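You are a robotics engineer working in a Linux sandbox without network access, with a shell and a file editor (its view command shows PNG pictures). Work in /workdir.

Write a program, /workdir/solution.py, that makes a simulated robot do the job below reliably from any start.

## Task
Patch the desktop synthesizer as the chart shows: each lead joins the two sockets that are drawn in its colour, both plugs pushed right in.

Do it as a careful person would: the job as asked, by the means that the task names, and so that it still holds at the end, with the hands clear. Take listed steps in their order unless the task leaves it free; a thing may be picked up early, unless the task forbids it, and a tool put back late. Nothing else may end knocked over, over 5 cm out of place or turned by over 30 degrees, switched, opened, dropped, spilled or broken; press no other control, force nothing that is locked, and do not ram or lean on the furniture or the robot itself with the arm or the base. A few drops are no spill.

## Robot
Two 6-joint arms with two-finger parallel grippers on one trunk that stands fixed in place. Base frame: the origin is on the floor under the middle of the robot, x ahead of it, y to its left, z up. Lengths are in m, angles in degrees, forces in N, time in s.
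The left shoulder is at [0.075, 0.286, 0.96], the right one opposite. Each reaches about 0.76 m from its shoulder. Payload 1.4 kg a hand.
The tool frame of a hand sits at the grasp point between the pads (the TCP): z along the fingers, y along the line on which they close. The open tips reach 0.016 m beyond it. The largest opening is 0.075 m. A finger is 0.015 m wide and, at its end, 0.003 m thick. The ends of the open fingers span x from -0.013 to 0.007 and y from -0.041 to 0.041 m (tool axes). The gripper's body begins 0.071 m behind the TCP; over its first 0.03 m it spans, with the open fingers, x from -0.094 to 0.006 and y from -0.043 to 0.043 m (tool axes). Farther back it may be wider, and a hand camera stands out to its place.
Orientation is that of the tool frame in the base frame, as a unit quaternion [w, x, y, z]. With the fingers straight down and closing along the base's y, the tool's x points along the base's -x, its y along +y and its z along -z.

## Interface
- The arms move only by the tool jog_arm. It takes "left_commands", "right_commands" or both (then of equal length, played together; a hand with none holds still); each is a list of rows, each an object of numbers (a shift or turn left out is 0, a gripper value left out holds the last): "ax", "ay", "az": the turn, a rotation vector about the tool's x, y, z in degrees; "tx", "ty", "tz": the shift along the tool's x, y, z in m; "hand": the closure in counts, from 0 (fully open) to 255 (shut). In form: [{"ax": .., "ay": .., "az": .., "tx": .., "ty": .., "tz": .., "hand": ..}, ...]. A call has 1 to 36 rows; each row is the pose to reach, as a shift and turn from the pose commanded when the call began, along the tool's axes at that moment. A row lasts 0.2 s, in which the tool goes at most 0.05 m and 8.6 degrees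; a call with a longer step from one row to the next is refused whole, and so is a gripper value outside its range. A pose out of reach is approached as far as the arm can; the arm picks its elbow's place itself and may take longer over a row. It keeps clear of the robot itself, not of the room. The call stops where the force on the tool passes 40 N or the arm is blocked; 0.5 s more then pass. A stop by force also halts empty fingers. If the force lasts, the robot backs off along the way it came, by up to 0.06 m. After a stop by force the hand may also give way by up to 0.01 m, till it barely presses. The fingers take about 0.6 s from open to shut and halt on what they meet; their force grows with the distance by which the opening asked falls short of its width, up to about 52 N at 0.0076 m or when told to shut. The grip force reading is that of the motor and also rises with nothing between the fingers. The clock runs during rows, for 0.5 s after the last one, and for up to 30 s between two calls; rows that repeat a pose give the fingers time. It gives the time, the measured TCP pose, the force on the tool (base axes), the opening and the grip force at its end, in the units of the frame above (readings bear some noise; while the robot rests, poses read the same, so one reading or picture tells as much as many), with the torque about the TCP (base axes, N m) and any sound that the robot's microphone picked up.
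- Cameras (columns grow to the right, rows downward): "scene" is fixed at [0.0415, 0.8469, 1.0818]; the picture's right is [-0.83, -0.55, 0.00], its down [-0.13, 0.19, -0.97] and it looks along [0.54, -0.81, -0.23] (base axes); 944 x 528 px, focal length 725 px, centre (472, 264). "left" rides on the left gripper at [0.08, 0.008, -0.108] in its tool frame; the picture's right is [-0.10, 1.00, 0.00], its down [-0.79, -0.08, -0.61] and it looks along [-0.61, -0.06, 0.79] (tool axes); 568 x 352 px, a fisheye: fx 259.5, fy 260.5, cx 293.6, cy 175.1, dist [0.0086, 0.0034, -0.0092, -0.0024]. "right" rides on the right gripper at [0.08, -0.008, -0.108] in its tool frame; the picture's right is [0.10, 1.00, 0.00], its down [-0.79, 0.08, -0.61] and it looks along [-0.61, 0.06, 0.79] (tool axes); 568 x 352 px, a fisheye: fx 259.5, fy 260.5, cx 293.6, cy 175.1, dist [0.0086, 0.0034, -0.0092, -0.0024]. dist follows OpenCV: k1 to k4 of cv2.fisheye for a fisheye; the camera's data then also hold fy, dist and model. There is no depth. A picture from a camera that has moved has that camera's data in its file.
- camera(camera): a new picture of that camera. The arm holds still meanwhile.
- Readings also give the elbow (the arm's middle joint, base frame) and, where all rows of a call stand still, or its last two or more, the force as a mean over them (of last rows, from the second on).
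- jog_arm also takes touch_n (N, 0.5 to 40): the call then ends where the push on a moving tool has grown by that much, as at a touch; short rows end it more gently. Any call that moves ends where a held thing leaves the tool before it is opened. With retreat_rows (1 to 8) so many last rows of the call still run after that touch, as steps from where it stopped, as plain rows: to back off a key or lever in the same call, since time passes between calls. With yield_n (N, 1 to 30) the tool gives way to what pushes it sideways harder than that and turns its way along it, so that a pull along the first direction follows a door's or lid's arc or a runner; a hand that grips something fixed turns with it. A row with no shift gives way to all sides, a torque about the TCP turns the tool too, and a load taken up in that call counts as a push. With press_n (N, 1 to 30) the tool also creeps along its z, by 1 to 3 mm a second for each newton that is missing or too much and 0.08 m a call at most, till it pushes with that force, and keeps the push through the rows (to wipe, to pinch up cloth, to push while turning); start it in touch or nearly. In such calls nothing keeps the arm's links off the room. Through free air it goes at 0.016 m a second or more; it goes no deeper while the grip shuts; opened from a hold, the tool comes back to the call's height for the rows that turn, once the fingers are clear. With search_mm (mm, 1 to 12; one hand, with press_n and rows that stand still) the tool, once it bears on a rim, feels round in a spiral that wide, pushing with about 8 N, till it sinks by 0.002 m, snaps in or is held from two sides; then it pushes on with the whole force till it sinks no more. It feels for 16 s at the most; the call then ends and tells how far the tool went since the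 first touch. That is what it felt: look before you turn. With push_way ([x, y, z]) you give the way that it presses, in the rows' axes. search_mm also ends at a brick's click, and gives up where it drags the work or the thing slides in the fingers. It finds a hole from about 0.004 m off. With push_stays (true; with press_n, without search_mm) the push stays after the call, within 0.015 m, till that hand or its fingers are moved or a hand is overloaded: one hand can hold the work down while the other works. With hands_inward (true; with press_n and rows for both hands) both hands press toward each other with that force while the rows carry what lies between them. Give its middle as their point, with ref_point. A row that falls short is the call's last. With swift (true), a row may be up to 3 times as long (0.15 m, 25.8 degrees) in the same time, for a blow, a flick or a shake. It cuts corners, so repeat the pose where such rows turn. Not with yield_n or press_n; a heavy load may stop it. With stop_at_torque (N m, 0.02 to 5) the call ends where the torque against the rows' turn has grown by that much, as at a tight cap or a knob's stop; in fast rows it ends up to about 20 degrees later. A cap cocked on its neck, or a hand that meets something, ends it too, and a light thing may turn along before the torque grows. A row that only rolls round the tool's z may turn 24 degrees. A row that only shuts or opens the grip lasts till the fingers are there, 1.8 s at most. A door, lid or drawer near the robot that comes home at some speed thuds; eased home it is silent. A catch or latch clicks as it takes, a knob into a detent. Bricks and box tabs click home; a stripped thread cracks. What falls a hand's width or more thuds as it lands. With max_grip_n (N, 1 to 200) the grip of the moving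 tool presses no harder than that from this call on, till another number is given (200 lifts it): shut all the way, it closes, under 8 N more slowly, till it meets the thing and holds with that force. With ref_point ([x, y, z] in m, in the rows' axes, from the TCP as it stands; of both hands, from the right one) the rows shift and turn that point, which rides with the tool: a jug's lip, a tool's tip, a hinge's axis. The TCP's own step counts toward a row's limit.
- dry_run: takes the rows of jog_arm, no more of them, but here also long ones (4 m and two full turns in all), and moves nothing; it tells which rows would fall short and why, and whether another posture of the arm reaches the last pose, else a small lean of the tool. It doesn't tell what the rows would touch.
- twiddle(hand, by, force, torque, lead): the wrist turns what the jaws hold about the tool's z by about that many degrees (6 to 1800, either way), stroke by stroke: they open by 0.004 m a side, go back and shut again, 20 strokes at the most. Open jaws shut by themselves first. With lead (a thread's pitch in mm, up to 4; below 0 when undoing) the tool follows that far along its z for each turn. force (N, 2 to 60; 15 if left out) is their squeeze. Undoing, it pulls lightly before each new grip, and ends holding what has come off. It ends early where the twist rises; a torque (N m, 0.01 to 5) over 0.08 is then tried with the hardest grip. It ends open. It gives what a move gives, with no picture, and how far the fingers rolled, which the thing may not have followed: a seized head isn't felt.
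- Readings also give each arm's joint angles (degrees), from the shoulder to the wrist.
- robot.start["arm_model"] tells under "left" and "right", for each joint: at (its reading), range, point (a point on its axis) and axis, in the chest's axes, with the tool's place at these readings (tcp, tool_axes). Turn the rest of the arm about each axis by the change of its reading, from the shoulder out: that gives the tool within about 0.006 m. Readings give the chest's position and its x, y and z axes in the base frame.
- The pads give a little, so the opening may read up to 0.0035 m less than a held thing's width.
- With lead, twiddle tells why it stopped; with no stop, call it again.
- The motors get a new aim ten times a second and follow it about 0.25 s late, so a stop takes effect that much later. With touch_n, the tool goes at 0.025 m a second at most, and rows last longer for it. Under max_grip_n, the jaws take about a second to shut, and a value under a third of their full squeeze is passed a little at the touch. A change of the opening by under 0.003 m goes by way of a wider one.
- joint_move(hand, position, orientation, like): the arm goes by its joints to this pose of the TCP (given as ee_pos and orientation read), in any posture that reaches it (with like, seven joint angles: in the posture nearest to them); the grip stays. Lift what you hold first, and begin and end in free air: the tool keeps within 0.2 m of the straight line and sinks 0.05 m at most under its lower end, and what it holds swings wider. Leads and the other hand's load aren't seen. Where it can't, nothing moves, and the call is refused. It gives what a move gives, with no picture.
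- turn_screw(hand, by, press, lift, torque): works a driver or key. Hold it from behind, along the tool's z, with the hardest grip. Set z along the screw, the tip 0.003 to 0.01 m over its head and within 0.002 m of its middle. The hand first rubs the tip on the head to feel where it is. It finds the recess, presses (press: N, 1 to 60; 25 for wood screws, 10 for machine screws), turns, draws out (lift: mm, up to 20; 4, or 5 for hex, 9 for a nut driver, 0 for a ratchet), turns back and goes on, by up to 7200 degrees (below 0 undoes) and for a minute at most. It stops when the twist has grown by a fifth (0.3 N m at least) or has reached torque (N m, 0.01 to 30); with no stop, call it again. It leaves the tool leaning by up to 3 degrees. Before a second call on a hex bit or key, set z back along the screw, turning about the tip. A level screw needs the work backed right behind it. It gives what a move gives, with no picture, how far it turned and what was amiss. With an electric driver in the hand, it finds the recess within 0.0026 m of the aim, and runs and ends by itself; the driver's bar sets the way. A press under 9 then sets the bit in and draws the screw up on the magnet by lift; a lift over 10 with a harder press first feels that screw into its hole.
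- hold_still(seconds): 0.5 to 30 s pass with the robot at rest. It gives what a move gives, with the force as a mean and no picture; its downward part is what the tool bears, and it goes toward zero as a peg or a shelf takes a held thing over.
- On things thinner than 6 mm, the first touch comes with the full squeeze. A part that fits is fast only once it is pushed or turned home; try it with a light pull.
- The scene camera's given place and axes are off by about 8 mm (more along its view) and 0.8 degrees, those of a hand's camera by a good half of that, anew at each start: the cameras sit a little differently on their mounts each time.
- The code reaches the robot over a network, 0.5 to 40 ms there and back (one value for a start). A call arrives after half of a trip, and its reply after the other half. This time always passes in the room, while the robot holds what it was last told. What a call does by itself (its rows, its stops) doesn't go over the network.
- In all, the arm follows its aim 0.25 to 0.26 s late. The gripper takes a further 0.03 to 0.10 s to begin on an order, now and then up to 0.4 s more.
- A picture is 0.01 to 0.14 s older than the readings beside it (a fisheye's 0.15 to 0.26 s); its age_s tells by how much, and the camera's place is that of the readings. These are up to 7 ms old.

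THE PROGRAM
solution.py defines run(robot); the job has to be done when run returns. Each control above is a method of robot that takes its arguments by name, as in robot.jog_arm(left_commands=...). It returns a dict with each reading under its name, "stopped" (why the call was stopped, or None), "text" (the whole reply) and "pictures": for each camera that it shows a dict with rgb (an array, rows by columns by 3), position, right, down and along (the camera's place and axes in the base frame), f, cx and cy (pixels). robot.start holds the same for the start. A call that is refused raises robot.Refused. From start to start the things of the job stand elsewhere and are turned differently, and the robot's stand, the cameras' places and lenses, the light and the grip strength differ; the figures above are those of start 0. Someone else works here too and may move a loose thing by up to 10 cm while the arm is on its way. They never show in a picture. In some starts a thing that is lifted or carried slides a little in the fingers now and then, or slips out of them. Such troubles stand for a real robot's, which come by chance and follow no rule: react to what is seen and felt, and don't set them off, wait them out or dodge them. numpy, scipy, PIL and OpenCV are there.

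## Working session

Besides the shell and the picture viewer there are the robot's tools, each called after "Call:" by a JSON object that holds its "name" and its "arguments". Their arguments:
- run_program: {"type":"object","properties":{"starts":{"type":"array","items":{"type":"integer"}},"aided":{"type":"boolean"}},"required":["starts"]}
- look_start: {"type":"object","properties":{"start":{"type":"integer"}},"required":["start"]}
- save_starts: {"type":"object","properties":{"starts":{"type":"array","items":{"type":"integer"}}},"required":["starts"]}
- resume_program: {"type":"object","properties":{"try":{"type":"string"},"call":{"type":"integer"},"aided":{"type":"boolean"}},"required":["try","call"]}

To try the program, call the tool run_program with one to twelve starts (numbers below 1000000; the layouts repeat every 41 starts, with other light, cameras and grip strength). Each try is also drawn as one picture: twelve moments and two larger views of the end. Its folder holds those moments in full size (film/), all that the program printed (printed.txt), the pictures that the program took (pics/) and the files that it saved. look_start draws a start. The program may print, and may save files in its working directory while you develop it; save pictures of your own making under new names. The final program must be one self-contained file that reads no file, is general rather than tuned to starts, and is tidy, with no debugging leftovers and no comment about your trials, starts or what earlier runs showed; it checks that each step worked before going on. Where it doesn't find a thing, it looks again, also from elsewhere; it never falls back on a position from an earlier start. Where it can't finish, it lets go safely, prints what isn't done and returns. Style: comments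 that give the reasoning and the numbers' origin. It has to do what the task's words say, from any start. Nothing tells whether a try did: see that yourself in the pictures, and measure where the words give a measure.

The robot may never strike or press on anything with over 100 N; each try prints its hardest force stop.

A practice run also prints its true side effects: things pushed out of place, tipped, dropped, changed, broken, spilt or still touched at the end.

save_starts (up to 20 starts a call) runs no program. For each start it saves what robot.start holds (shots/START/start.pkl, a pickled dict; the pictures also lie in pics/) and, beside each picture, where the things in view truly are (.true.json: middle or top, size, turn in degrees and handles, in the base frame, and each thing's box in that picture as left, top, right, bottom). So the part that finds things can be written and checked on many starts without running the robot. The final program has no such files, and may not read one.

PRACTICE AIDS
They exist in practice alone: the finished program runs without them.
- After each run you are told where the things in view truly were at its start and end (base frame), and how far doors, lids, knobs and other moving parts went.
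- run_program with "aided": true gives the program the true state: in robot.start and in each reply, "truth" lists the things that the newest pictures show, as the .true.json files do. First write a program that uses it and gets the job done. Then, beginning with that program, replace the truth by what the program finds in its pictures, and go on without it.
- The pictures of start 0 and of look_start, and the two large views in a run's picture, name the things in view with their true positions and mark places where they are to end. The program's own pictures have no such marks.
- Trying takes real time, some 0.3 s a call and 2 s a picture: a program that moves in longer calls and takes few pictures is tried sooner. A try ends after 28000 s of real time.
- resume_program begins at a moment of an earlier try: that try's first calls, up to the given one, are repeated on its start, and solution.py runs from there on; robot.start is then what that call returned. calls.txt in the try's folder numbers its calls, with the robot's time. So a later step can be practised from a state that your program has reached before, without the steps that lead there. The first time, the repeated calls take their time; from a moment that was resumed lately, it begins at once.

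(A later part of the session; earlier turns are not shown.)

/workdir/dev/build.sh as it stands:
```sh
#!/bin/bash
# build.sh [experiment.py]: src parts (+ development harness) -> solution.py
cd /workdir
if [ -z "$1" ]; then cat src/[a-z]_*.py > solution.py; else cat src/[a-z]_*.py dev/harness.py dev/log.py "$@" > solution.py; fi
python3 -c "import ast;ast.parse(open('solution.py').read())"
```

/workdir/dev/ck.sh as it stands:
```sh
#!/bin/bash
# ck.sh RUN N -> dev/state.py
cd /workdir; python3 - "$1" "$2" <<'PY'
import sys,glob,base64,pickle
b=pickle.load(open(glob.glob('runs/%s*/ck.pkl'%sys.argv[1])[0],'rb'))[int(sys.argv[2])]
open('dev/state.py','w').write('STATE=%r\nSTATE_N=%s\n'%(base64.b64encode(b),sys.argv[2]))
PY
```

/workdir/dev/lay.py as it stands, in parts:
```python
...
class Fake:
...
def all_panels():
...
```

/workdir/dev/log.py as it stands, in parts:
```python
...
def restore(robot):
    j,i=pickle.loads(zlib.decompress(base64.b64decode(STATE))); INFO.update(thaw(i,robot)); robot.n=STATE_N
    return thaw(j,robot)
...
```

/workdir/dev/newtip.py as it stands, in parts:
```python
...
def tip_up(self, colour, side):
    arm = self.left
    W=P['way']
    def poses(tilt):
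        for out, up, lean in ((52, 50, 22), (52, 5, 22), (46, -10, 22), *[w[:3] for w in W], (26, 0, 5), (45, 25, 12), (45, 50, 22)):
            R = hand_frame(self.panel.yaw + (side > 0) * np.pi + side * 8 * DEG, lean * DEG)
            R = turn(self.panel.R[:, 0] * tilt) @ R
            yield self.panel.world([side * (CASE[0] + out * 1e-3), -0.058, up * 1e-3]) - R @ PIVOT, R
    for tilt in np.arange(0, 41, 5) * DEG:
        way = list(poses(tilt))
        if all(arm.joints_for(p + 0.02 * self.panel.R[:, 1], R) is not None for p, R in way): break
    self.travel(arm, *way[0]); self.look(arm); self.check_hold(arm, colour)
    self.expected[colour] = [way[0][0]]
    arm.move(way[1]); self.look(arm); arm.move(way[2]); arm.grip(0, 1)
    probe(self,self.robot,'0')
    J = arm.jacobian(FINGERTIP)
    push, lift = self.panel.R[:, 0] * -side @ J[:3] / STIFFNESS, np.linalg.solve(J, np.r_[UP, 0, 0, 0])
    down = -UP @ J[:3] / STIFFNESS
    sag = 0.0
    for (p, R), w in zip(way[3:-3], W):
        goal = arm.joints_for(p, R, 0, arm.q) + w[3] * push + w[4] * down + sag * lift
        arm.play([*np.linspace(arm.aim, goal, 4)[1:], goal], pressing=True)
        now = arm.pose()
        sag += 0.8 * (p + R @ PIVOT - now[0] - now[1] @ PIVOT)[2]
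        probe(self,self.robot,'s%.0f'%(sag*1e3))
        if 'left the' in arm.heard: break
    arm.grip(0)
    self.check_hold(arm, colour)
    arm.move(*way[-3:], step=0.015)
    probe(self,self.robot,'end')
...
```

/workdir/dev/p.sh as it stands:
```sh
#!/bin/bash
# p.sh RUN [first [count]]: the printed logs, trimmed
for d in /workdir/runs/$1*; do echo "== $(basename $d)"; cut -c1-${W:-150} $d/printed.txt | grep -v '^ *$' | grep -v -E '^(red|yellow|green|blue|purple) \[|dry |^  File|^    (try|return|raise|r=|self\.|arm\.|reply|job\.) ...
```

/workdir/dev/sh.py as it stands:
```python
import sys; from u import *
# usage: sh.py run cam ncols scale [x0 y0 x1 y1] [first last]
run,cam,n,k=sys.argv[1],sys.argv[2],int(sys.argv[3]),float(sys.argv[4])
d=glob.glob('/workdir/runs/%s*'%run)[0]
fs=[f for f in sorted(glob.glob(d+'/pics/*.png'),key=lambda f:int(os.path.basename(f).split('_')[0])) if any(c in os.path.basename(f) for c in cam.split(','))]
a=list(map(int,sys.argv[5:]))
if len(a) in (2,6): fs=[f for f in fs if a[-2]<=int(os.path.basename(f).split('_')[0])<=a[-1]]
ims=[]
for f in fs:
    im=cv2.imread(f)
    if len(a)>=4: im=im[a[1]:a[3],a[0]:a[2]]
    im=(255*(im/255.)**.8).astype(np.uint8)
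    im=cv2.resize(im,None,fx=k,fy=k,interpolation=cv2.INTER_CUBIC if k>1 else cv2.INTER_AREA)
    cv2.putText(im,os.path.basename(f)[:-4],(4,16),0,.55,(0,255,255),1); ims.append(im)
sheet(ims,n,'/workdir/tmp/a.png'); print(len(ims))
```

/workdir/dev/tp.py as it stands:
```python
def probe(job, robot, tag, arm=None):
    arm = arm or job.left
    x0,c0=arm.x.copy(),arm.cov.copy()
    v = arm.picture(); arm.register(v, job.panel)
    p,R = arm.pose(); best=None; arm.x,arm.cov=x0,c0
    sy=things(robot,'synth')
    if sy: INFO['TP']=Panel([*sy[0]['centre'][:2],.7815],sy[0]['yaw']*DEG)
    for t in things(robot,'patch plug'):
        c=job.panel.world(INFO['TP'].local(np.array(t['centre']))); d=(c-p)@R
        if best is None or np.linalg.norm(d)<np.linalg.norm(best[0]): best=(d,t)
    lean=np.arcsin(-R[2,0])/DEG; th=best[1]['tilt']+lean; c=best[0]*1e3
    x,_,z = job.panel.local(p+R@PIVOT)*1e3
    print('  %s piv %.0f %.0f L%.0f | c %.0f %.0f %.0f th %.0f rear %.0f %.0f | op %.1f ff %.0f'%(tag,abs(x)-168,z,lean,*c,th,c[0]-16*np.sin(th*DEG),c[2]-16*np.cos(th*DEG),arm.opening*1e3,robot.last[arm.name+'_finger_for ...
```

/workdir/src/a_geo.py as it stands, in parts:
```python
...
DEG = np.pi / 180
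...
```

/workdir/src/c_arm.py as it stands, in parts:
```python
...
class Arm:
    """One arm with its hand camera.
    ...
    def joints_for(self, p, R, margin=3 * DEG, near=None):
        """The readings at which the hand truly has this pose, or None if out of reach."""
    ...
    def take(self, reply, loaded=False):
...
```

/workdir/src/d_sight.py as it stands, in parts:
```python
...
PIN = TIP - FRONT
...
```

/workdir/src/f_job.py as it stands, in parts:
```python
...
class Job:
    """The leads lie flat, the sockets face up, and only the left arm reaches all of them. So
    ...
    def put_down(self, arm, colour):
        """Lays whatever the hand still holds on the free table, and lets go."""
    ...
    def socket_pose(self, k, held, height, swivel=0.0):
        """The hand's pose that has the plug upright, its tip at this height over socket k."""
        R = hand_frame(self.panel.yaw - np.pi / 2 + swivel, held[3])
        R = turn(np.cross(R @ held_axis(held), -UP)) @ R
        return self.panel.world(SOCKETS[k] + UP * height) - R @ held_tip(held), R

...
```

```bash
cd /workdir; dev/p.sh 046 | grep -v '|#' | sed 's/  */ /g'
```

```text
== 046_start5
 open z 0.795 tilt 2 est [ 0.2 -3.1 -15.9] Fz 1.6 
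 shut z 0.796 tilt 3 est [ 1.3 -5.8 -18.2] Fz 3.1 
 f 10 z 0.796 tilt 3 est [ 1.3 -6.1 -18.1] Fz 14.5 
 f 16 z 0.796 tilt 3 est [ 1.3 -6.1 -18.1] Fz 19.2 
 f 21 z 0.796 tilt 3 est [ 1.3 -6. -18.3] Fz 24.1 
 f 2 z 0.796 tilt 3 est [ 1.3 -5.8 -18.2] Fz 7.0 
 f -6 z 0.796 tilt 3 est [ 1.1 -5.6 -18.2] Fz 0.0 
 f -10 z 0.796 tilt 3 est [ -0.3 -4.7 -17.5] Fz -3.2 
 f -13 z 0.797 tilt 3 est [ -1. -4.3 -16.3] Fz -5.2 
 f -16 z 0.797 tilt 4 est [ -2.1 -3. -13.4] Fz -5.9 
 f -19 z 0.797 tilt 4 est [ -2.6 -1.9 -11.1] Fz -7.1 
 f 0 z 0.797 tilt 4 est [ -2.7 -1.9 -10.8] Fz -7.6 
 f 7 z 0.797 tilt 4 est [ -2.5 -2.1 -11. ] Fz -4.0 
 f 11 z 0.797 tilt 3 est [ -2.1 -2.7 -11.4] Fz -1.9 
 f 14 z 0.797 tilt 3 est [ -2.3 -3.1 -12.1] Fz 1.2 
 f 17 z 0.797 tilt 3 est [ -2.3 -3.3 -12.3] Fz 5.2 
 f 20 z 0.797 tilt 2 est [ -2.2 -5.6 -15.8] Fz 3.8 
 f 2 z 0.797 tilt 4 est [ -2.9 -2.3 -10.2] Fz -6.8 
 f -6 z 0.8 tilt 3 est [-36.8 55.5 59.6] Fz -3.1 
calls 117
```

```bash
cd /workdir; sed -i "s/arm.grip(0, 1)/arm.grip(0, P['g'])/" dev/newtip.py; cat > dev/e1.py <<'E'
def experiment(robot):
    job=restore(robot); arm=job.left
    for c,g,k in (('green',6,1.4),('green',10,1.7),('yellow',6,1.4),('yellow',10,1.7)):
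        P['g']=g; print(c,g)
        P['way']=((34,-12,22,1.5*k,0),(28,-8,20,3*k,0),(21,-6,14,4*k,0),(15,-7,6,5*k,2),(13,-8,-3,5*k,4))
        try:
            job.take(c)
            job.tip_up(c,1)
        except Trouble as e: print(e)
        job.put_down(arm,c); job.seen[c]=[]
E
dev/ck.sh 039_start5 347; dev/build.sh dev/state.py dev/tp.py dev/newtip.py dev/e1.py
```

```text
(no output)
```

Call:
{"name": "resume_program", "arguments": {"try": "039_start5", "call": 347, "aided": true}}

```text
start 5: the program ran to its end; ended at 690 s after 160 calls; force stops 0; side effects: none; picture: runs/047_start5/film.png
truly, at the start (base frame, m): red patch lead middle [0.449, -0.035, 0.743]; red patch plug middle [0.279, -0.086, 0.745], turned -69.0 degrees; red patch plug middle [0.62, 0.016, 0.745], turned 111.0 degrees; blue patch lead middle [0.414, -0.142, 0.743]; blue patch plug middle [0.238, -0.171, 0.745], turned -76.0 degrees; blue patch plug middle [0.589, -0.112, 0.745], turned 103.0 degrees; green patch lead middle [0.445, -0.21, 0.743]; green patch plug middle [0.267, -0.21, 0.745], turned -84.0 degrees; green patch plug middle [0.623, -0.21, 0.745], turned 94.0 degrees; yellow patch lead middle [0.445, -0.235, 0.743]; yellow patch plug middle [0.267, -0.235, 0.745], turned -84.0 degrees; yellow patch plug middle [0.623, -0.235, 0.745], turned 95.0 degrees; purple patch lead middle [0.445, -0.26, 0.743]; purple patch plug middle [0.267, -0.26, 0.745], turned -84.0 degrees; purple patch plug middle [0.623, -0.26, 0.745], turned 95.0 degrees; desktop synthesizer middle [0.427, 0.277, 0.767], turned -109.0 degrees
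truly, at the end (base frame, m): red patch lead middle [0.428, 0.363, 0.807]; red patch plug middle [0.465, 0.362, 0.794], turned -20.0 degrees; red patch plug middle [0.4, 0.346, 0.794], turned -153.0 degrees; blue patch lead middle [0.415, -0.148, 0.743]; blue patch plug middle [0.238, -0.171, 0.745], turned -79.0 degrees; blue patch plug middle [0.589, -0.113, 0.745], turned 109.0 degrees; green patch lead middle [0.405, 0.27, 0.799]; green patch plug middle [0.428, 0.258, 0.797], turned -45.0 degrees; green patch plug middle [0.359, 0.375, 0.756], turned 73.0 degrees; yellow patch lead middle [0.339, 0.002, 0.743]; yellow patch plug middle [0.195, 0.096, 0.746], turned -139.0 degrees; yellow patch plug middle [0.451, -0.127, 0.746], turned -158.0 degrees; purple patch lead middle [0.479, 0.384, 0.818]; purple patch plug middle [0.478, 0.397, 0.797], turned -129.0 degrees; purple patch plug middle [0.425, 0.416, 0.794], turned -150.0 degrees; desktop synthesizer middle [0.427, 0.278, 0.767], turned -109.0 degrees
```

```bash
cd /workdir; dev/p.sh 047
```

```text
== 047_start5
green 6
  0 piv 48 -11 L22 | c 10 -1 7 th 73 rear -5 3 | op 10.6 ff 9
  s0 piv 36 -13 L21 | c 10 -1 6 th 73 rear -5 2 | op 10.6 ff 10
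  s3 piv 34 -11 L21 | c 9 -1 8 th 70 rear -6 2 | op 10.6 ff 10
  s4 piv 18 -8 L14 | c 0 -1 19 th 48 rear -11 8 | op 10.8 ff 5
  s4 piv 16 -7 L7 | c -2 -1 20 th 38 rear -12 7 | op 10.8 ff 5
  s2 piv 15 -7 L-2 | c -5 -1 21 th 28 rear -12 6 | op 10.8 ff 5
  end piv 44 49 L22 | c -4 -2 21 th 29 rear -12 7 | op 9.9 ff 56
green 10
the left hand does not hold the green plug
yellow 6
  0 piv 46 -11 L22 | c 12 -1 9 th 92 rear -4 10 | op 11.0 ff 10
  s-1 piv 40 -12 L23 | c 12 -1 10 th 92 rear -4 10 | op 11.0 ff 9
  s1 piv 39 -10 L22 | c 11 -0 11 th 89 rear -5 10 | op 11.0 ff 9
  s2 piv 22 -7 L15 | c 5 -1 18 th 47 rear -6 7 | op 10.6 ff 8
  s0 piv 16 -5 L7 | c 1 -0 21 th 30 rear -7 7 | op 10.8 ff 7
  s-2 piv 15 -6 L-3 | c -1 -1 21 th 19 rear -6 6 | op 10.8 ff 8
  end piv 44 50 L22 | c -1 -1 21 th 24 rear -8 7 | op 9.9 ff 56
yellow 10
  0 piv 44 -9 L21 | c 12 -1 10 th 91 rear -4 11 | op 10.8 ff 14
  s-3 piv 40 -9 L23 | c 12 -0 9 th 92 rear -4 10 | op 10.8 ff 14
  s-2 piv 40 -9 L23 | c 12 -0 10 th 91 rear -4 10 | op 10.8 ff 14
  s-3 piv 37 -5 L19 | c 11 -1 12 th 80 rear -4 9 | op 11.0 ff 13
  s-4 piv 16 -6 L7 | c 0 0 20 th 30 rear -8 6 | op 10.6 ff 10
  s-5 piv 15 -6 L-3 | c -1 -0 20 th 19 rear -7 5 | op 10.6 ff 10
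  end piv 44 50 L22 | c -2 -0 21 th 24 rear -9 7 | op 10.1 ff 56
calls 507
```

```bash
cd /workdir/dev; ls ../runs/047_start5/pics | sort -n | tr '\n' ' ' | cut -c1-900; python3 sh.py 047 left 3 1.4 150 60 450 260 13 18
```

```text
392_left.json 392_left.png 395_left.json 395_left.png 398_left.json 398_left.png 404_left.json 404_left.png 406_left.json 406_left.png 409_left.json 409_left.png 411_left.json 411_left.png 413_left.json 413_left.png 415_left.json 415_left.png 417_left.json 417_left.png 419_left.json 419_left.png 423_left.json 423_left.png 430_left.json 430_left.png 432_left.json 432_left.png 434_left.json 434_left.png 436_left.json 436_left.png 438_left.json 438_left.png 441_left.json 441_left.png 447_right.json 447_right.png 450_right.json 450_right.png 453_right.json 453_right.png 470_left.json 470_left.png 473_left.json 473_left.png 476_left.json 476_left.png 484_left.json 484_left.png 486_left.json 486_left.png 489_left.json 489_left.png 491_left.json 491_left.png 493_left.json 493_left.png 495_left.json 495_left.png 497_left.json 497_left.png 499_left.json 499_left.png 502_left.json 502_left.png 509Traceback (most recent call last):
  File "/workdir/dev/sh.py", line 15, in <module>
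    sheet(ims,n,'/workdir/tmp/a.png'); print(len(ims))
    ~~~~~^^^^^^^^^^^^^^^^^^^^^^^^^^^^
  File "/workdir/dev/u.py", line 20, in sheet
    h=max(i.shape[0] for i in ims);w=max(i.shape[1] for i in ims)
ValueError: max() iterable argument is empty
```

View /workdir/tmp/a.png

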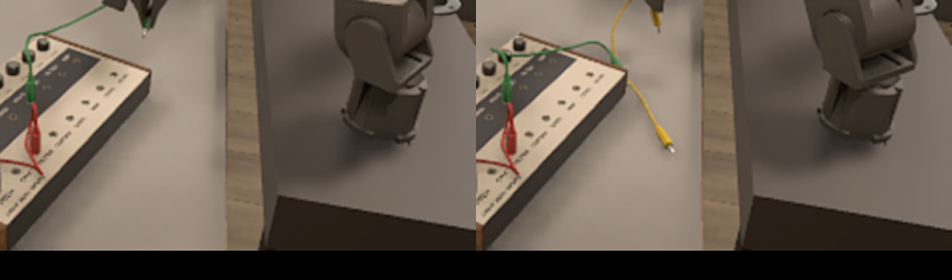

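```bash
cd /workdir/dev; python3 sh.py 047 left 3 1.4 150 60 450 260 423 438
```

```text
6
```

View /workdir/tmp/a.png

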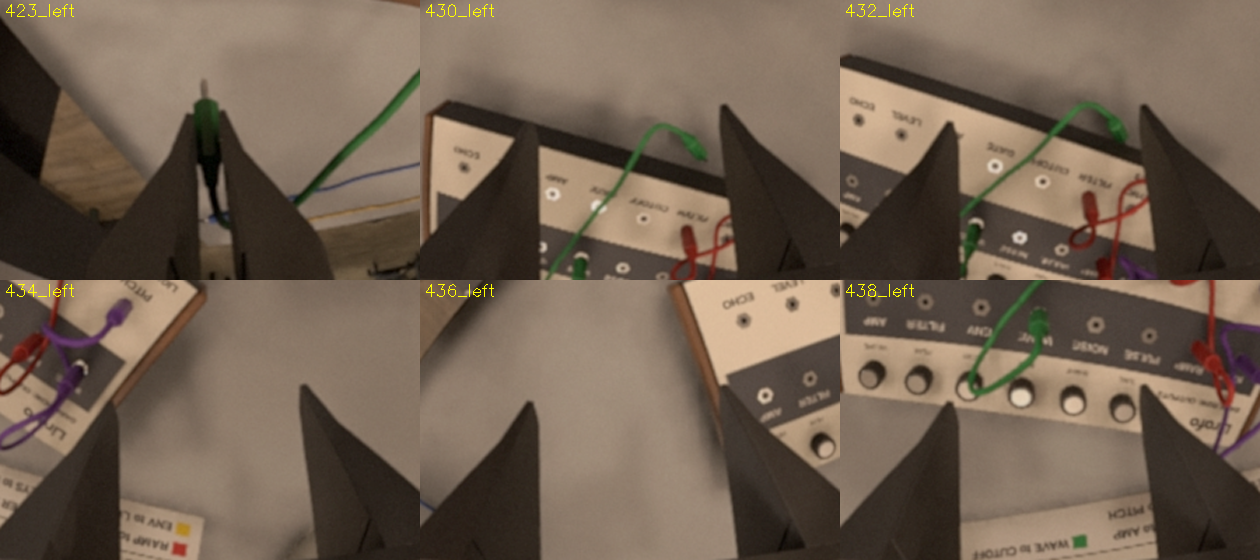

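```bash
cd /workdir; cat dev/lay.py; cat > dev/t_reach3.py <<'E'
from lay import *
arm=Arm(Fake(0),'left'); J=Job.__new__(Job)
for i,P in enumerate(all_panels()):
    J.panel=P; row=[]
    for k in (0,8,1,7):
        need=99
        for th in range(0,60,2):
            held=np.array([-.002,0,.02,th*DEG,0])
            if any(arm.joints_for(*J.socket_pose(k,held,-PIN,s*DEG),6*DEG) is not None and arm.joints_for(*J.socket_pose(k,held,.06,s*DEG)) is not None for s in (0,20,-20,40,-40)): need=th;break
        row.append(need)
    print(i,P.centre[:2].round(2),round(P.yaw/DEG),row,end=' | ')
E
cd dev; python3 t_reach3.py
```

```text
import pickle,json,glob,sys,numpy as np
src=''.join(open(f).read() for f in sorted(glob.glob('/workdir/src/[a-z]_*.py'))); exec(src)
np.set_printoptions(precision=2,suppress=True,linewidth=200)
class Fake:
    def __init__(s,n): s.start=pickle.load(open('/workdir/shots/%d/start.pkl'%n,'rb'))
def truth(n):
    out={}
    for f in glob.glob('/workdir/shots/%d/pics/*.true.json'%n):
        d=json.load(open(f)); d=d['things'] if isinstance(d,dict) else d
        for t in d: out[(t['name'],tuple(t['centre']))]=t
    return list(out.values())
def true_panel(n):
    sy=[t for t in truth(n) if 'synth' in t['name']][0]; return Panel([*sy['centre'][:2],.7815],sy['yaw']*DEG)
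def all_panels():
    import os
    f='/workdir/tmp/panels.pkl'
    if not os.path.exists(f):
        out=[]
        for n in range(41):
            try: P=true_panel(n)
            except IndexError:
                P=find_panel(View(Fake(n).start['pictures']['scene']),np.array([0.58,0.2,0.78]),0.35,np.arange(-150,-29,5)*DEG)
            out.append((P.centre[:2],P.yaw))
        pickle.dump(out,open(f,'wb'))
    return [Panel([*c,.7815],y) for c,y in pickle.load(open(f,'rb'))]
0 [0.49 0.3 ] -86 [0, 0, 0, 0] | 1 [0.4 0.3] -68 [0, 0, 0, 0] | 2 [0.56 0.26] -86 [10, 0, 8, 18] | 3 [0.48 0.3 ] -76 [0, 0, 0, 0] | 4 [0.56 0.3 ] -101 [18, 6, 16, 8] | 5 [0.43 0.28] -109 [0, 0, 0, 0] | 6 [0.42 0.37] -81 [0, 0, 0, 0] | 7 [0.57 0.3 ] -72 [8, 0, 8, 24] | 8 [0.52 0.24] -75 [0, 0, 0, 16] | 9 [0.54 0.28] -87 [6, 0, 6, 12] | 10 [0.44 0.42] -85 [0, 0, 0, 0] | 11 [0.55 0.21] -81 [4, 0, 6, 22] | 12 [0.46 0.43] -103 [8, 0, 0, 0] | 13 [0.52 0.25] -85 [0, 0, 0, 10] | 14 [0.56 0.28] -102 [20, 8, 16, 10] | 15 [0.4  0.29] -103 [0, 0, 0, 0] | 16 [0.53 0.32] -107 [16, 0, 12, 0] | 17 [0.53 0.27] -95 [8, 0, 6, 8] | 18 [0.44 0.28] -98 [0, 0, 0, 0] | 19 [0.45 0.34] -102 [0, 0, 0, 0] | 20 [0.44 0.3 ] -77 [0, 0, 0, 0] | 21 [0.54 0.31] -78 [4, 0, 4, 14] | 22 [0.48 0.41] -90 [4, 0, 0, 0] | 23 [0.53 0.2 ] -77 [0, 0, 0, 20] | 24 [0.5 0.3] -83 [0, 0, 0, 2] | 25 [0.56 0.3 ] -67 [2, 0, 2, 22] | 26 [0.51 0.37] -67 [0, 0, 0, 10] | 27 [0.54 0.21] -87 [4, 0, 4, 16] | 28 [0.46 0.3 ] -96 [0, 0, 0, 0] | 29 [0.55 0.19] -84 [4, 0, 4, 22] | 30 [0.54 0.39] -71 [8, 0, 6, 16] | 31 [0.54 0.32] -79 [6, 0, 6, 14] | 32 [0.48 0.29] -93 [0, 0, 0, 0] | 33 [0.51 0.21] -78 [0, 0, 0, 16] | 34 [0.53 0.29] -114 [18, 8, 14, 0] | 35 [0.47 0.32] -95 [0, 0, 0, 0] | 36 [0.44 0.34] -94 [0, 0, 0, 0] | 37 [0.52 0.28] -82 [0, 0, 0, 10] | 38 [0.51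 0.27] -72 [0, 0, 0, 12] | 39 [0.46 0.3 ] -79 [0, 0, 0, 0] | 40 [0.51 0.2 ] -74 [0, 0, 0, 18] | 
```

```bash
cd /workdir; ls; wc -l src/*.py dev/newtip.py; cat dev/build.sh; cat src/a_geo.py src/c_arm.py
```

```text
dev
pics
runs
shots
solution.py
src
start0
tmp
  153 src/a_geo.py
  149 src/b_panel.py
  261 src/c_arm.py
  313 src/d_sight.py
  128 src/e_pin.py
  490 src/f_job.py
   47 dev/newtip.py
 1541 total
#!/bin/bash
# build.sh [experiment.py]: src parts (+ development harness) -> solution.py
cd /workdir
if [ -z "$1" ]; then cat src/[a-z]_*.py > solution.py; else cat src/[a-z]_*.py dev/harness.py dev/log.py "$@" > solution.py; fi
python3 -c "import ast;ast.parse(open('solution.py').read())"
import itertools

import cv2
import numpy as np

# ---------------------------------------------------------------- geometry

UP = np.array([0.0, 0.0, 1.0])
DEG = np.pi / 180


def unit(v):
    return v / (np.linalg.norm(v, axis=-1, keepdims=True) + 1e-12)


def turn(w):
    """Rotation matrix of a rotation vector (rad)."""
    return cv2.Rodrigues(np.asarray(w, float))[0]


def turn_of(R):
    """Rotation vector (rad) of a rotation matrix."""
    v = np.array([R[2, 1] - R[1, 2], R[0, 2] - R[2, 0], R[1, 0] - R[0, 1]]) / 2
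    s, c = np.linalg.norm(v), (np.trace(R) - 1) / 2
    if s < 1e-6 and c < 0:
        return cv2.Rodrigues(R)[0].ravel()
    return v * (np.arctan2(s, c) / s if s > 1e-12 else 1)


def frame(columns):
    """The rotation nearest to three rounded axes."""
    u, _, v = np.linalg.svd(np.array(columns, float).T)
    return u @ v


def quat_frame(q):
    q = unit(np.array(q, float))
    return turn(unit(q[1:]) * 2 * np.arctan2(np.linalg.norm(q[1:]), q[0]))


def heading(a):
    return np.array([np.cos(a), np.sin(a), 0.0])


def azimuth(v):
    return np.arctan2(v[1], v[0])


def wrap(a):
    return (a + np.pi) % (2 * np.pi) - np.pi


def flat(v):
    return v * np.array([1.0, 1.0, 0.0])


def hand_frame(side, lean=0.0):
    """Fingers down, the camera toward azimuth `side`. With lean > 0 the fingers point away
    from the camera's side, which lowers the camera."""
    x = heading(side)
    return np.array([x, np.cross(-UP, x), -UP]).T @ turn([0, -lean, 0])


def sample(image, uv, fill=np.nan):
    """Image values at sub-pixel places (..., 2); `fill` outside the picture."""
    places = np.clip(uv, -99, 9999).astype(np.float32).reshape(-1, uv.shape[-2], 2)
    parts = [cv2.remap(image, places[i:i + 30000], None, cv2.INTER_LINEAR, borderValue=(fill,) * 4)
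             for i in range(0, len(places), 30000)]
    return np.concatenate(parts).reshape(uv.shape[:-1] + image.shape[2:])


def peaks(rows):
    """Sub-sample place of each row's maximum, and its value."""
    rows = np.nan_to_num(rows, nan=-9.0)
    i, r = np.clip(rows.argmax(1), 1, rows.shape[1] - 2), np.arange(len(rows))
    a, b, c = rows[r, i - 1], rows[r, i], rows[r, i + 1]
    return i + np.clip(0.5 * (a - c) / np.minimum(a - 2 * b + c, -1e-6), -1, 1), b


def robust_fit(residuals, x, prior_info, scales):
    """Gauss-Newton with a prior at x = 0; residuals beyond the (shrinking) scale lose their
    weight. Returns x and its information matrix."""
    for scale in scales:
        r = residuals(x)
        J = np.stack([(residuals(x + 1e-5 * e) - r) / 1e-5 for e in np.eye(len(x))], 1)
        w = 1 / (scale * (1 + (r / scale) ** 2)) ** 2
        info = J.T @ (J * w[:, None]) + prior_info
        x = x - np.linalg.solve(info, J.T @ (w * r) + prior_info @ x)
    return x, info


class View:
    """A picture with its lens and its camera's pose (axes R as columns, place C)."""

    def __init__(self, picture):
        self.rgb = np.asarray(picture["rgb"])
        self.f = np.array([picture["f"], picture.get("fy", picture["f"])])
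        self.c = np.array([picture["cx"], picture["cy"]])
        self.dist = picture["dist"] if picture.get("model") == "fisheye" else None
        self.R = frame([picture["right"], picture["down"], picture["along"]])
        self.C = np.array(picture["position"], float)
        # The offset of 12 keeps the grain of black parts from looking like contrast.
        self.grey = cv2.cvtColor(self.rgb, cv2.COLOR_RGB2GRAY).astype(np.float32) + 12
        self.log = np.log(self.grey)
        self.white = None                     # the camera's colour for grey
        self.hand = self.opening = None       # of the gripper that carries the camera

    def _bend(self, angle):
        k, t = self.dist, np.minimum(angle * angle, 1.8)
        return 1 + t * (k[0] + t * (k[1] + t * (k[2] + t * k[3])))

    def pixel(self, points, R=None, C=None):
        X = (points - (self.C if C is None else C)) @ (self.R if R is None else R)
        if self.dist is None:
            return self.c + self.f * X[..., :2] / np.maximum(X[..., 2:], 1e-3)
        r = np.hypot(X[..., 0], X[..., 1]) + 1e-12
        angle = np.arctan2(r, X[..., 2])
        return self.c + self.f * X[..., :2] * (angle * self._bend(angle) / r)[..., None]

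    def ray(self, uv):
        m = (np.asarray(uv, float) - self.c) / self.f
        if self.dist is None:
            return unit(np.concatenate([m, np.ones_like(m[..., :1])], -1)) @ self.R.T
        angle = bent = np.linalg.norm(m, axis=-1, keepdims=True)
        for _ in range(4):
            angle = bent / self._bend(angle)
        return np.concatenate([unit(m) * np.sin(angle), np.cos(angle)], -1) @ self.R.T

    def shows(self, points):
        """Which points lie within the picture and not behind the camera's own gripper. The
        fingers' faces toward it lie at x = 0.007 and widen by 0.7 mm for each mm from the tip."""
        uv = np.abs(self.pixel(points) - self.c)
        inside = (uv < self.c - 7).all(-1)
        if self.hand is None:
            return inside
        p, R = self.hand
        eye, far = (self.C - p) @ R, (points - p) @ R
        share = (eye[0] - 0.007) / np.maximum(eye[0] - far[..., 0], 1e-6)
        _, y, z = np.moveaxis(eye + share[..., None] * (far - eye), -1, 0)
        beside = np.abs(y) - self.opening / 2
        finger = (z < 0.02) & (beside > -0.004) & (beside < 0.02 - 0.7 * z)
        return inside & (np.linalg.norm(uv, axis=-1) < 265) & ~((share < 1) & (finger | (z < -0.04)))

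    def on_level(self, uv, z):
        d = self.ray(uv)
        return self.C + d * ((z - self.C[2]) / np.minimum(d[..., 2:], -1e-3))


def ground_grid(centre, reach, cell):
    """Points of a level square round `centre`; columns run along x, rows along y."""
    steps = np.arange(-round(reach / cell), round(reach / cell) + 1) * cell
    x, y = np.meshgrid(steps, steps)
    return centre + np.stack([x, y, 0 * x], -1)


# ---------------------------------------------------------------- an arm

OPEN = 0.075
FINGER_CORNER = np.array([[0.0065, -0.039, 0.015], [0.0065, 0.039, 0.015]])   # open tips, as seen
# A joint trails its command by about this much (friction over stiffness), shoulder to wrist.
PLAY = np.array([0.33, 0.58, 0.45, 0.36, 0.42, 0.42]) * DEG
STIFFNESS = np.array([80.0, 80, 80, 10, 10, 10])      # N m per radian of a joint's lag
# Calibration state: steady joint offsets, backlash, camera mount (turn, shift), base shift.
OFFSETS, BACKLASH, MOUNT_TURN, MOUNT_SHIFT, BASE = (slice(*s) for s in
                                                    ((0, 6), (6, 12), (12, 15), (15, 18), (18, 21)))
BACKLASH_SIGMA = 0.25 * DEG


class Trouble(Exception):
    """A step did not work out; the caller looks again and tries anew."""


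class Arm:
    """One arm with its hand camera.

    The readings come from the motors and are off by degrees, so every picture that shows the
    panel updates a Kalman filter of the joints' offsets and the camera's mount. All poses
    that this class takes and gives are true ones, in the frame in which the panel was found."""

    def __init__(self, robot, name):
        self.robot, self.name = robot, name
        start = robot.start
        model = start["arm_model"][name]
        chest, axes = np.array(start["chest position"]), frame(start["chest axes"])
        self.moving = [i for i, (low, high) in enumerate(model["range"]) if high > low]
        self.q0 = np.array(model["at"])[self.moving] * DEG
        self.limits = np.array(model["range"])[self.moving] * DEG
        self.points = np.array(model["point"])[self.moving] @ axes.T + chest
        self.axes = unit(np.array(model["axis"])[self.moving] @ axes.T)
        self.p0, self.R0 = axes @ model["tcp"] + chest, axes @ frame(model["tool_axes"])
        self.x = np.zeros(21)
        self.cov = np.diag(np.r_[[2 * DEG] * 6, [BACKLASH_SIGMA] * 6, [0.5 * DEG] * 3,
                                 [0.004] * 3, [0.012] * 3] ** 2)
        self.q, self.white, self.heard = self.q0, None, ""
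        self.take(start)
        self.aim = self.q.copy()          # the joint angles last commanded
        camera = View(start["pictures"][name])
        p, R = self.forward(self.q)[:2]
        self.mount = R.T @ camera.R, R.T @ (camera.C - p)

    # -- kinematics

    def forward(self, q):
        """TCP place and frame at joint angles q, with the joints' axes and points."""
        R, t, axes, points = np.eye(3), np.zeros(3), [], []
        for axis, point, angle in zip(self.axes, self.points, q - self.q0):
            axes.append(R @ axis)
            points.append(R @ point + t)
            R = R @ turn(axis * angle)
            t = points[-1] - R @ point
        return R @ self.p0 + t, R @ self.R0, np.array(axes), np.array(points)

    def inverse(self, p, R, q):
        for _ in range(30):
            p1, R1, axes, points = self.forward(q)
            error = np.r_[p - p1, turn_of(R @ R1.T)]
            if np.abs(error).max() < 1e-5:
                return q
            J = np.vstack([np.cross(axes, p1 - points).T, axes.T])
            step = np.linalg.solve(J.T @ J + 1e-6 * np.eye(6), J.T @ error)
            q = q + step * min(1, 0.5 / np.abs(step).max())
        return None

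    def pose(self, q=None):
        p, R = self.forward((self.q if q is None else q) + self.x[OFFSETS] + self.x[BACKLASH])[:2]
        return p + self.x[BASE], R

    def jacobian(self, point, q=None):
        """How a point of the hand (tool frame) shifts and turns with each joint."""
        p, R, axes, points = self.forward((self.q if q is None else q) + self.x[OFFSETS])
        return np.vstack([np.cross(axes, p + R @ point - points).T, axes.T])

    def joints_for(self, p, R, margin=3 * DEG, near=None):
        """The readings at which the hand truly has this pose, or None if out of reach."""
        if near is None:      # an elbow-up posture that faces the place
            swing = azimuth(p - self.points[0])
            roll = wrap(azimuth(R[:, 0] - R[:, 2] * R[2, 0]) - swing - np.pi)
            near = np.array([swing * self.axes[0, 2], 0.7, 1.4, 0.9, np.pi / 2,
                             np.clip(roll * np.sign(self.axes[5, 2]), -2, 2)])
        offset = self.x[OFFSETS] + self.x[BACKLASH]
        q = self.inverse(p - self.x[BASE], R, near + offset)
        if q is None:
            return None
        q = q - offset
        # Under 20 degrees the elbow is so straight that small moves swing it widely.
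        inside = (q > self.limits[:, 0] + margin).all() and (q < self.limits[:, 1] - margin).all()
        return q if inside and q[2] > 20 * DEG else None

    # -- readings and calibration

    def take(self, reply, loaded=False):
        name = self.name
        angles = np.array(reply[name + "_joint angles"])[self.moving] * DEG
        q = self.inverse(np.array(reply[name + "_ee_pos"]), quat_frame(reply[name + "_orientation"]), angles)
        q = angles if q is None else q
        # What is known of a joint's backlash fades as the joint travels or its load changes.
        keep = np.ones(21)
        keep[BACKLASH] = np.exp(-np.abs(q - self.q) / (4 * DEG) - 0.3 * loaded)
        self.x, self.cov = self.x * keep, self.cov * np.outer(keep, keep)
        self.cov += np.diag((1 - keep ** 2) * BACKLASH_SIGMA ** 2)
        self.q, self.opening = q, reply[name + "_opening"]
        self.force = np.array(reply[name + "_force"])

    def place_camera(self, view):
        """Sets the view's pose from the calibration; returns its Jacobian in the state."""
        p, R, axes, points = self.forward(self.q + self.x[OFFSETS] + self.x[BACKLASH])
        C = p + R @ (self.mount[1] + self.x[MOUNT_SHIFT])
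        view.R, view.C = R @ turn(self.x[MOUNT_TURN]) @ self.mount[0], C + self.x[BASE]
        view.hand, view.opening = (p + self.x[BASE], R), self.opening
        H = np.zeros((6, 21))
        H[:, OFFSETS] = H[:, BACKLASH] = np.vstack([axes.T, np.cross(axes, C - points).T])
        H[:3, MOUNT_TURN], H[3:, MOUNT_SHIFT], H[3:, BASE] = R, R, np.eye(3)
        return H

    def register(self, view, panel, seen=None):
        """Calibrates on the panel, beginning where find_panel has `seen` it. Returns whether the
        view agrees with the panel's place, or None if it shows too little of it."""
        H = self.place_camera(view)
        cov = H @ self.cov @ H.T
        if seen is None:
            x, info, share = track_panel(view, panel, cov, (9, 4, 2.5))
        else:
            x = np.r_[UP * wrap(panel.yaw - seen.yaw), panel.world(seen.local(view.C)) - view.C]
            x, info, share = track_panel(view, panel, cov, (18, 9, 4, 2.5), x)
        if share is None or share < (0.4 if seen is None else 0.6):      # cables hide some edges
            return None if share is None else False
        gain = self.cov @ H.T @ np.linalg.inv(cov)
        self.x = self.x + gain @ x
        self.cov = self.cov - gain @ (cov - np.linalg.inv(info)) @ gain.T
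        self.place_camera(view)
        return True

    def picture(self):
        view = View(self.robot.camera(camera=self.name)["pictures"][self.name])
        view.white = self.white
        self.place_camera(view)
        return view

    def register_fingers(self, views):
        """Calibrates the mount on the open fingertips. They stay dark in every view while the
        background changes, so the brightest of the views shows them cleanly."""
        view, bright = views[0], np.max([v.grey for v in views], 0)

        def expected(x):
            R, C = turn(x[MOUNT_TURN]) @ self.mount[0], self.mount[1] + x[MOUNT_SHIFT]
            return view.pixel(FINGER_CORNER, R, C).ravel()

        seen = [finger_corner(bright, uv) for uv in expected(self.x).reshape(2, 2)]
        if any(s is None for s in seen):
            return False
        H = np.stack([(expected(self.x + 1e-5 * e) - expected(self.x)) / 1e-5 for e in np.eye(21)], 1)
        error, spread = np.ravel(seen) - expected(self.x), H @ self.cov @ H.T + 0.5 ** 2 * np.eye(4)
        if error @ np.linalg.solve(spread, error) > 40:
            return False
        gain = self.cov @ H.T @ np.linalg.inv(spread)
        self.x, self.cov = self.x + gain @ error, self.cov - gain @ H @ self.cov
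        return True

    # -- motion

    def commands(self, path, opening=None):
        """Joint readings as rows: shifts and turns from the pose last commanded."""
        p0, R0 = self.forward(self.aim)[:2]
        rows = []
        for q in path:
            p, R = self.forward(q)[:2]
            values = np.r_[(p - p0) @ R0, turn_of(R0.T @ R) / DEG].tolist()
            rows.append(dict(zip(("tx", "ty", "tz", "ax", "ay", "az"), values)))
            if opening is not None:
                rows[-1]["hand"] = int(round(255 * (1 - opening / OPEN)))
        return {self.name + "_commands": rows}

    def play(self, path, opening=None, pressing=False, **options):
        """Commands a list of joint readings as rows; long steps are split to fit a row. An arm
        that is `pressing` may be stopped as blocked, which only ends the press."""
        rows, last, self.heard = [], self.aim, ""
        for q in path:
            (p0, R0), (p1, R1) = self.forward(last)[:2], self.forward(q)[:2]
            n = int(max(np.linalg.norm(p1 - p0) / 0.036, np.linalg.norm(turn_of(R0.T @ R1)) / (6.5 * DEG),
                        np.abs(q - last).max() / (8 * DEG))) + 1
            rows += list(np.linspace(last, q, n + 1)[1:])
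            last = q
        for first in range(0, len(rows), 36):
            part = rows[first:first + 36]
            reply = self.robot.jog_arm(**self.commands(part, opening), **options)
            self.take(reply, pressing)
            self.aim = part[-1]
            self.heard += reply["text"]
            if reply["stopped"] or "out of reach" in reply["text"]:
                self.aim = self.q.copy()
                if pressing:
                    return
                raise Trouble("the %s arm was stopped: %s" % (self.name, reply["stopped"] or "out of reach"))

    def line(self, q, p, R, step):
        """Joint readings along the straight way from q to a pose. The hand turns as it would
        if the joints went evenly, which keeps the wrist within its range."""
        goal = self.joints_for(p, R, 1.2 * DEG)
        if goal is None:
            raise Trouble("the %s arm cannot reach %s" % (self.name, np.round(p, 3)))
        p0 = self.pose(q)[0]
        n = int(max(np.linalg.norm(p - p0) / step, np.abs(goal - q).max() / (7 * DEG))) + 1
        path = []
        for a in np.arange(1, n + 1) / n:
            even = q + a * (goal - q)
            straight = self.joints_for(p0 + a * (p - p0), self.pose(even)[1], 1.2 * DEG, even)
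            path.append(even if straight is None else straight)
        return path

    def path(self, poses, step):
        """Joint commands straight through the poses (place, frame), `step` metres a row. Each
        joint's command leads it by its play, so that it comes to rest at the goal."""
        path = [self.q]
        for p, R in poses:
            path += self.line(path[-1], p, R, step)
        return [q + PLAY * np.clip((q - before) / (0.15 * DEG), -1, 1) for before, q in zip(path, path[1:])]

    def allows(self, *poses, then=()):
        """Whether the way through these poses, and `then` these joint commands, are in reach and
        keep off the robot itself."""
        try:
            path = self.path(poses, 0.06)
        except Trouble:
            return False
        path = path[::-1][::len(path) // 30 + 1][::-1] + list(then)
        return "fall short" not in self.robot.dry_run(**self.commands(path))["text"]

    def move(self, *poses, opening=None, step=0.03, free=True):
        path = self.path(poses, step)
        self.play(path + path[-1:] * (2 if len(path) > 2 else 1), opening)
        if free:
            # The robot does not tell its command. What is missed in free air is partly chance
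            # and partly an error in the command as it is reckoned here.
            missed = self.joints_for(*poses[-1], 0, self.q) - self.q
            self.aim = self.q + np.clip(self.aim - self.q - 0.35 * missed, -2.5 * PLAY, 2.5 * PLAY)

    def grip(self, opening, force=200):
        self.play([self.aim] * 2, opening, pressing=True, max_grip_n=force)


def finger_corner(grey, uv):
    """The top end of a dark finger within some 20 px of uv, or None."""
    zoom, x0, y0 = 6, int(uv[0]) - 24, int(uv[1]) - 22
    patch = cv2.resize(grey[y0:y0 + 48, x0:x0 + 48], None, fx=zoom, fy=zoom, interpolation=cv2.INTER_CUBIC)
    dark, bright = np.percentile(patch, 4), np.percentile(patch[:30 * zoom], 35)
    _, labels, stats, _ = cv2.connectedComponentsWithStats((patch < (dark + bright) / 2).astype(np.uint8))
    top, height = stats[:, cv2.CC_STAT_TOP], stats[:, cv2.CC_STAT_HEIGHT]
    fingers = 1 + np.flatnonzero(((top + height == len(patch)) & (top > 0) & (height > 6 * zoom))[1:])
    if bright < 1.6 * dark or len(fingers) != 1:
        return None
    columns = np.flatnonzero(labels[top[fingers[0]] + 3 * zoom] == fingers[0])
    if not 3 * zoom < len(columns) < 11 * zoom:
        return None
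    return np.array([x0 + (columns.mean() + 0.5) / zoom - 0.5, y0 + top[fingers[0]] / zoom - 0.5])
```

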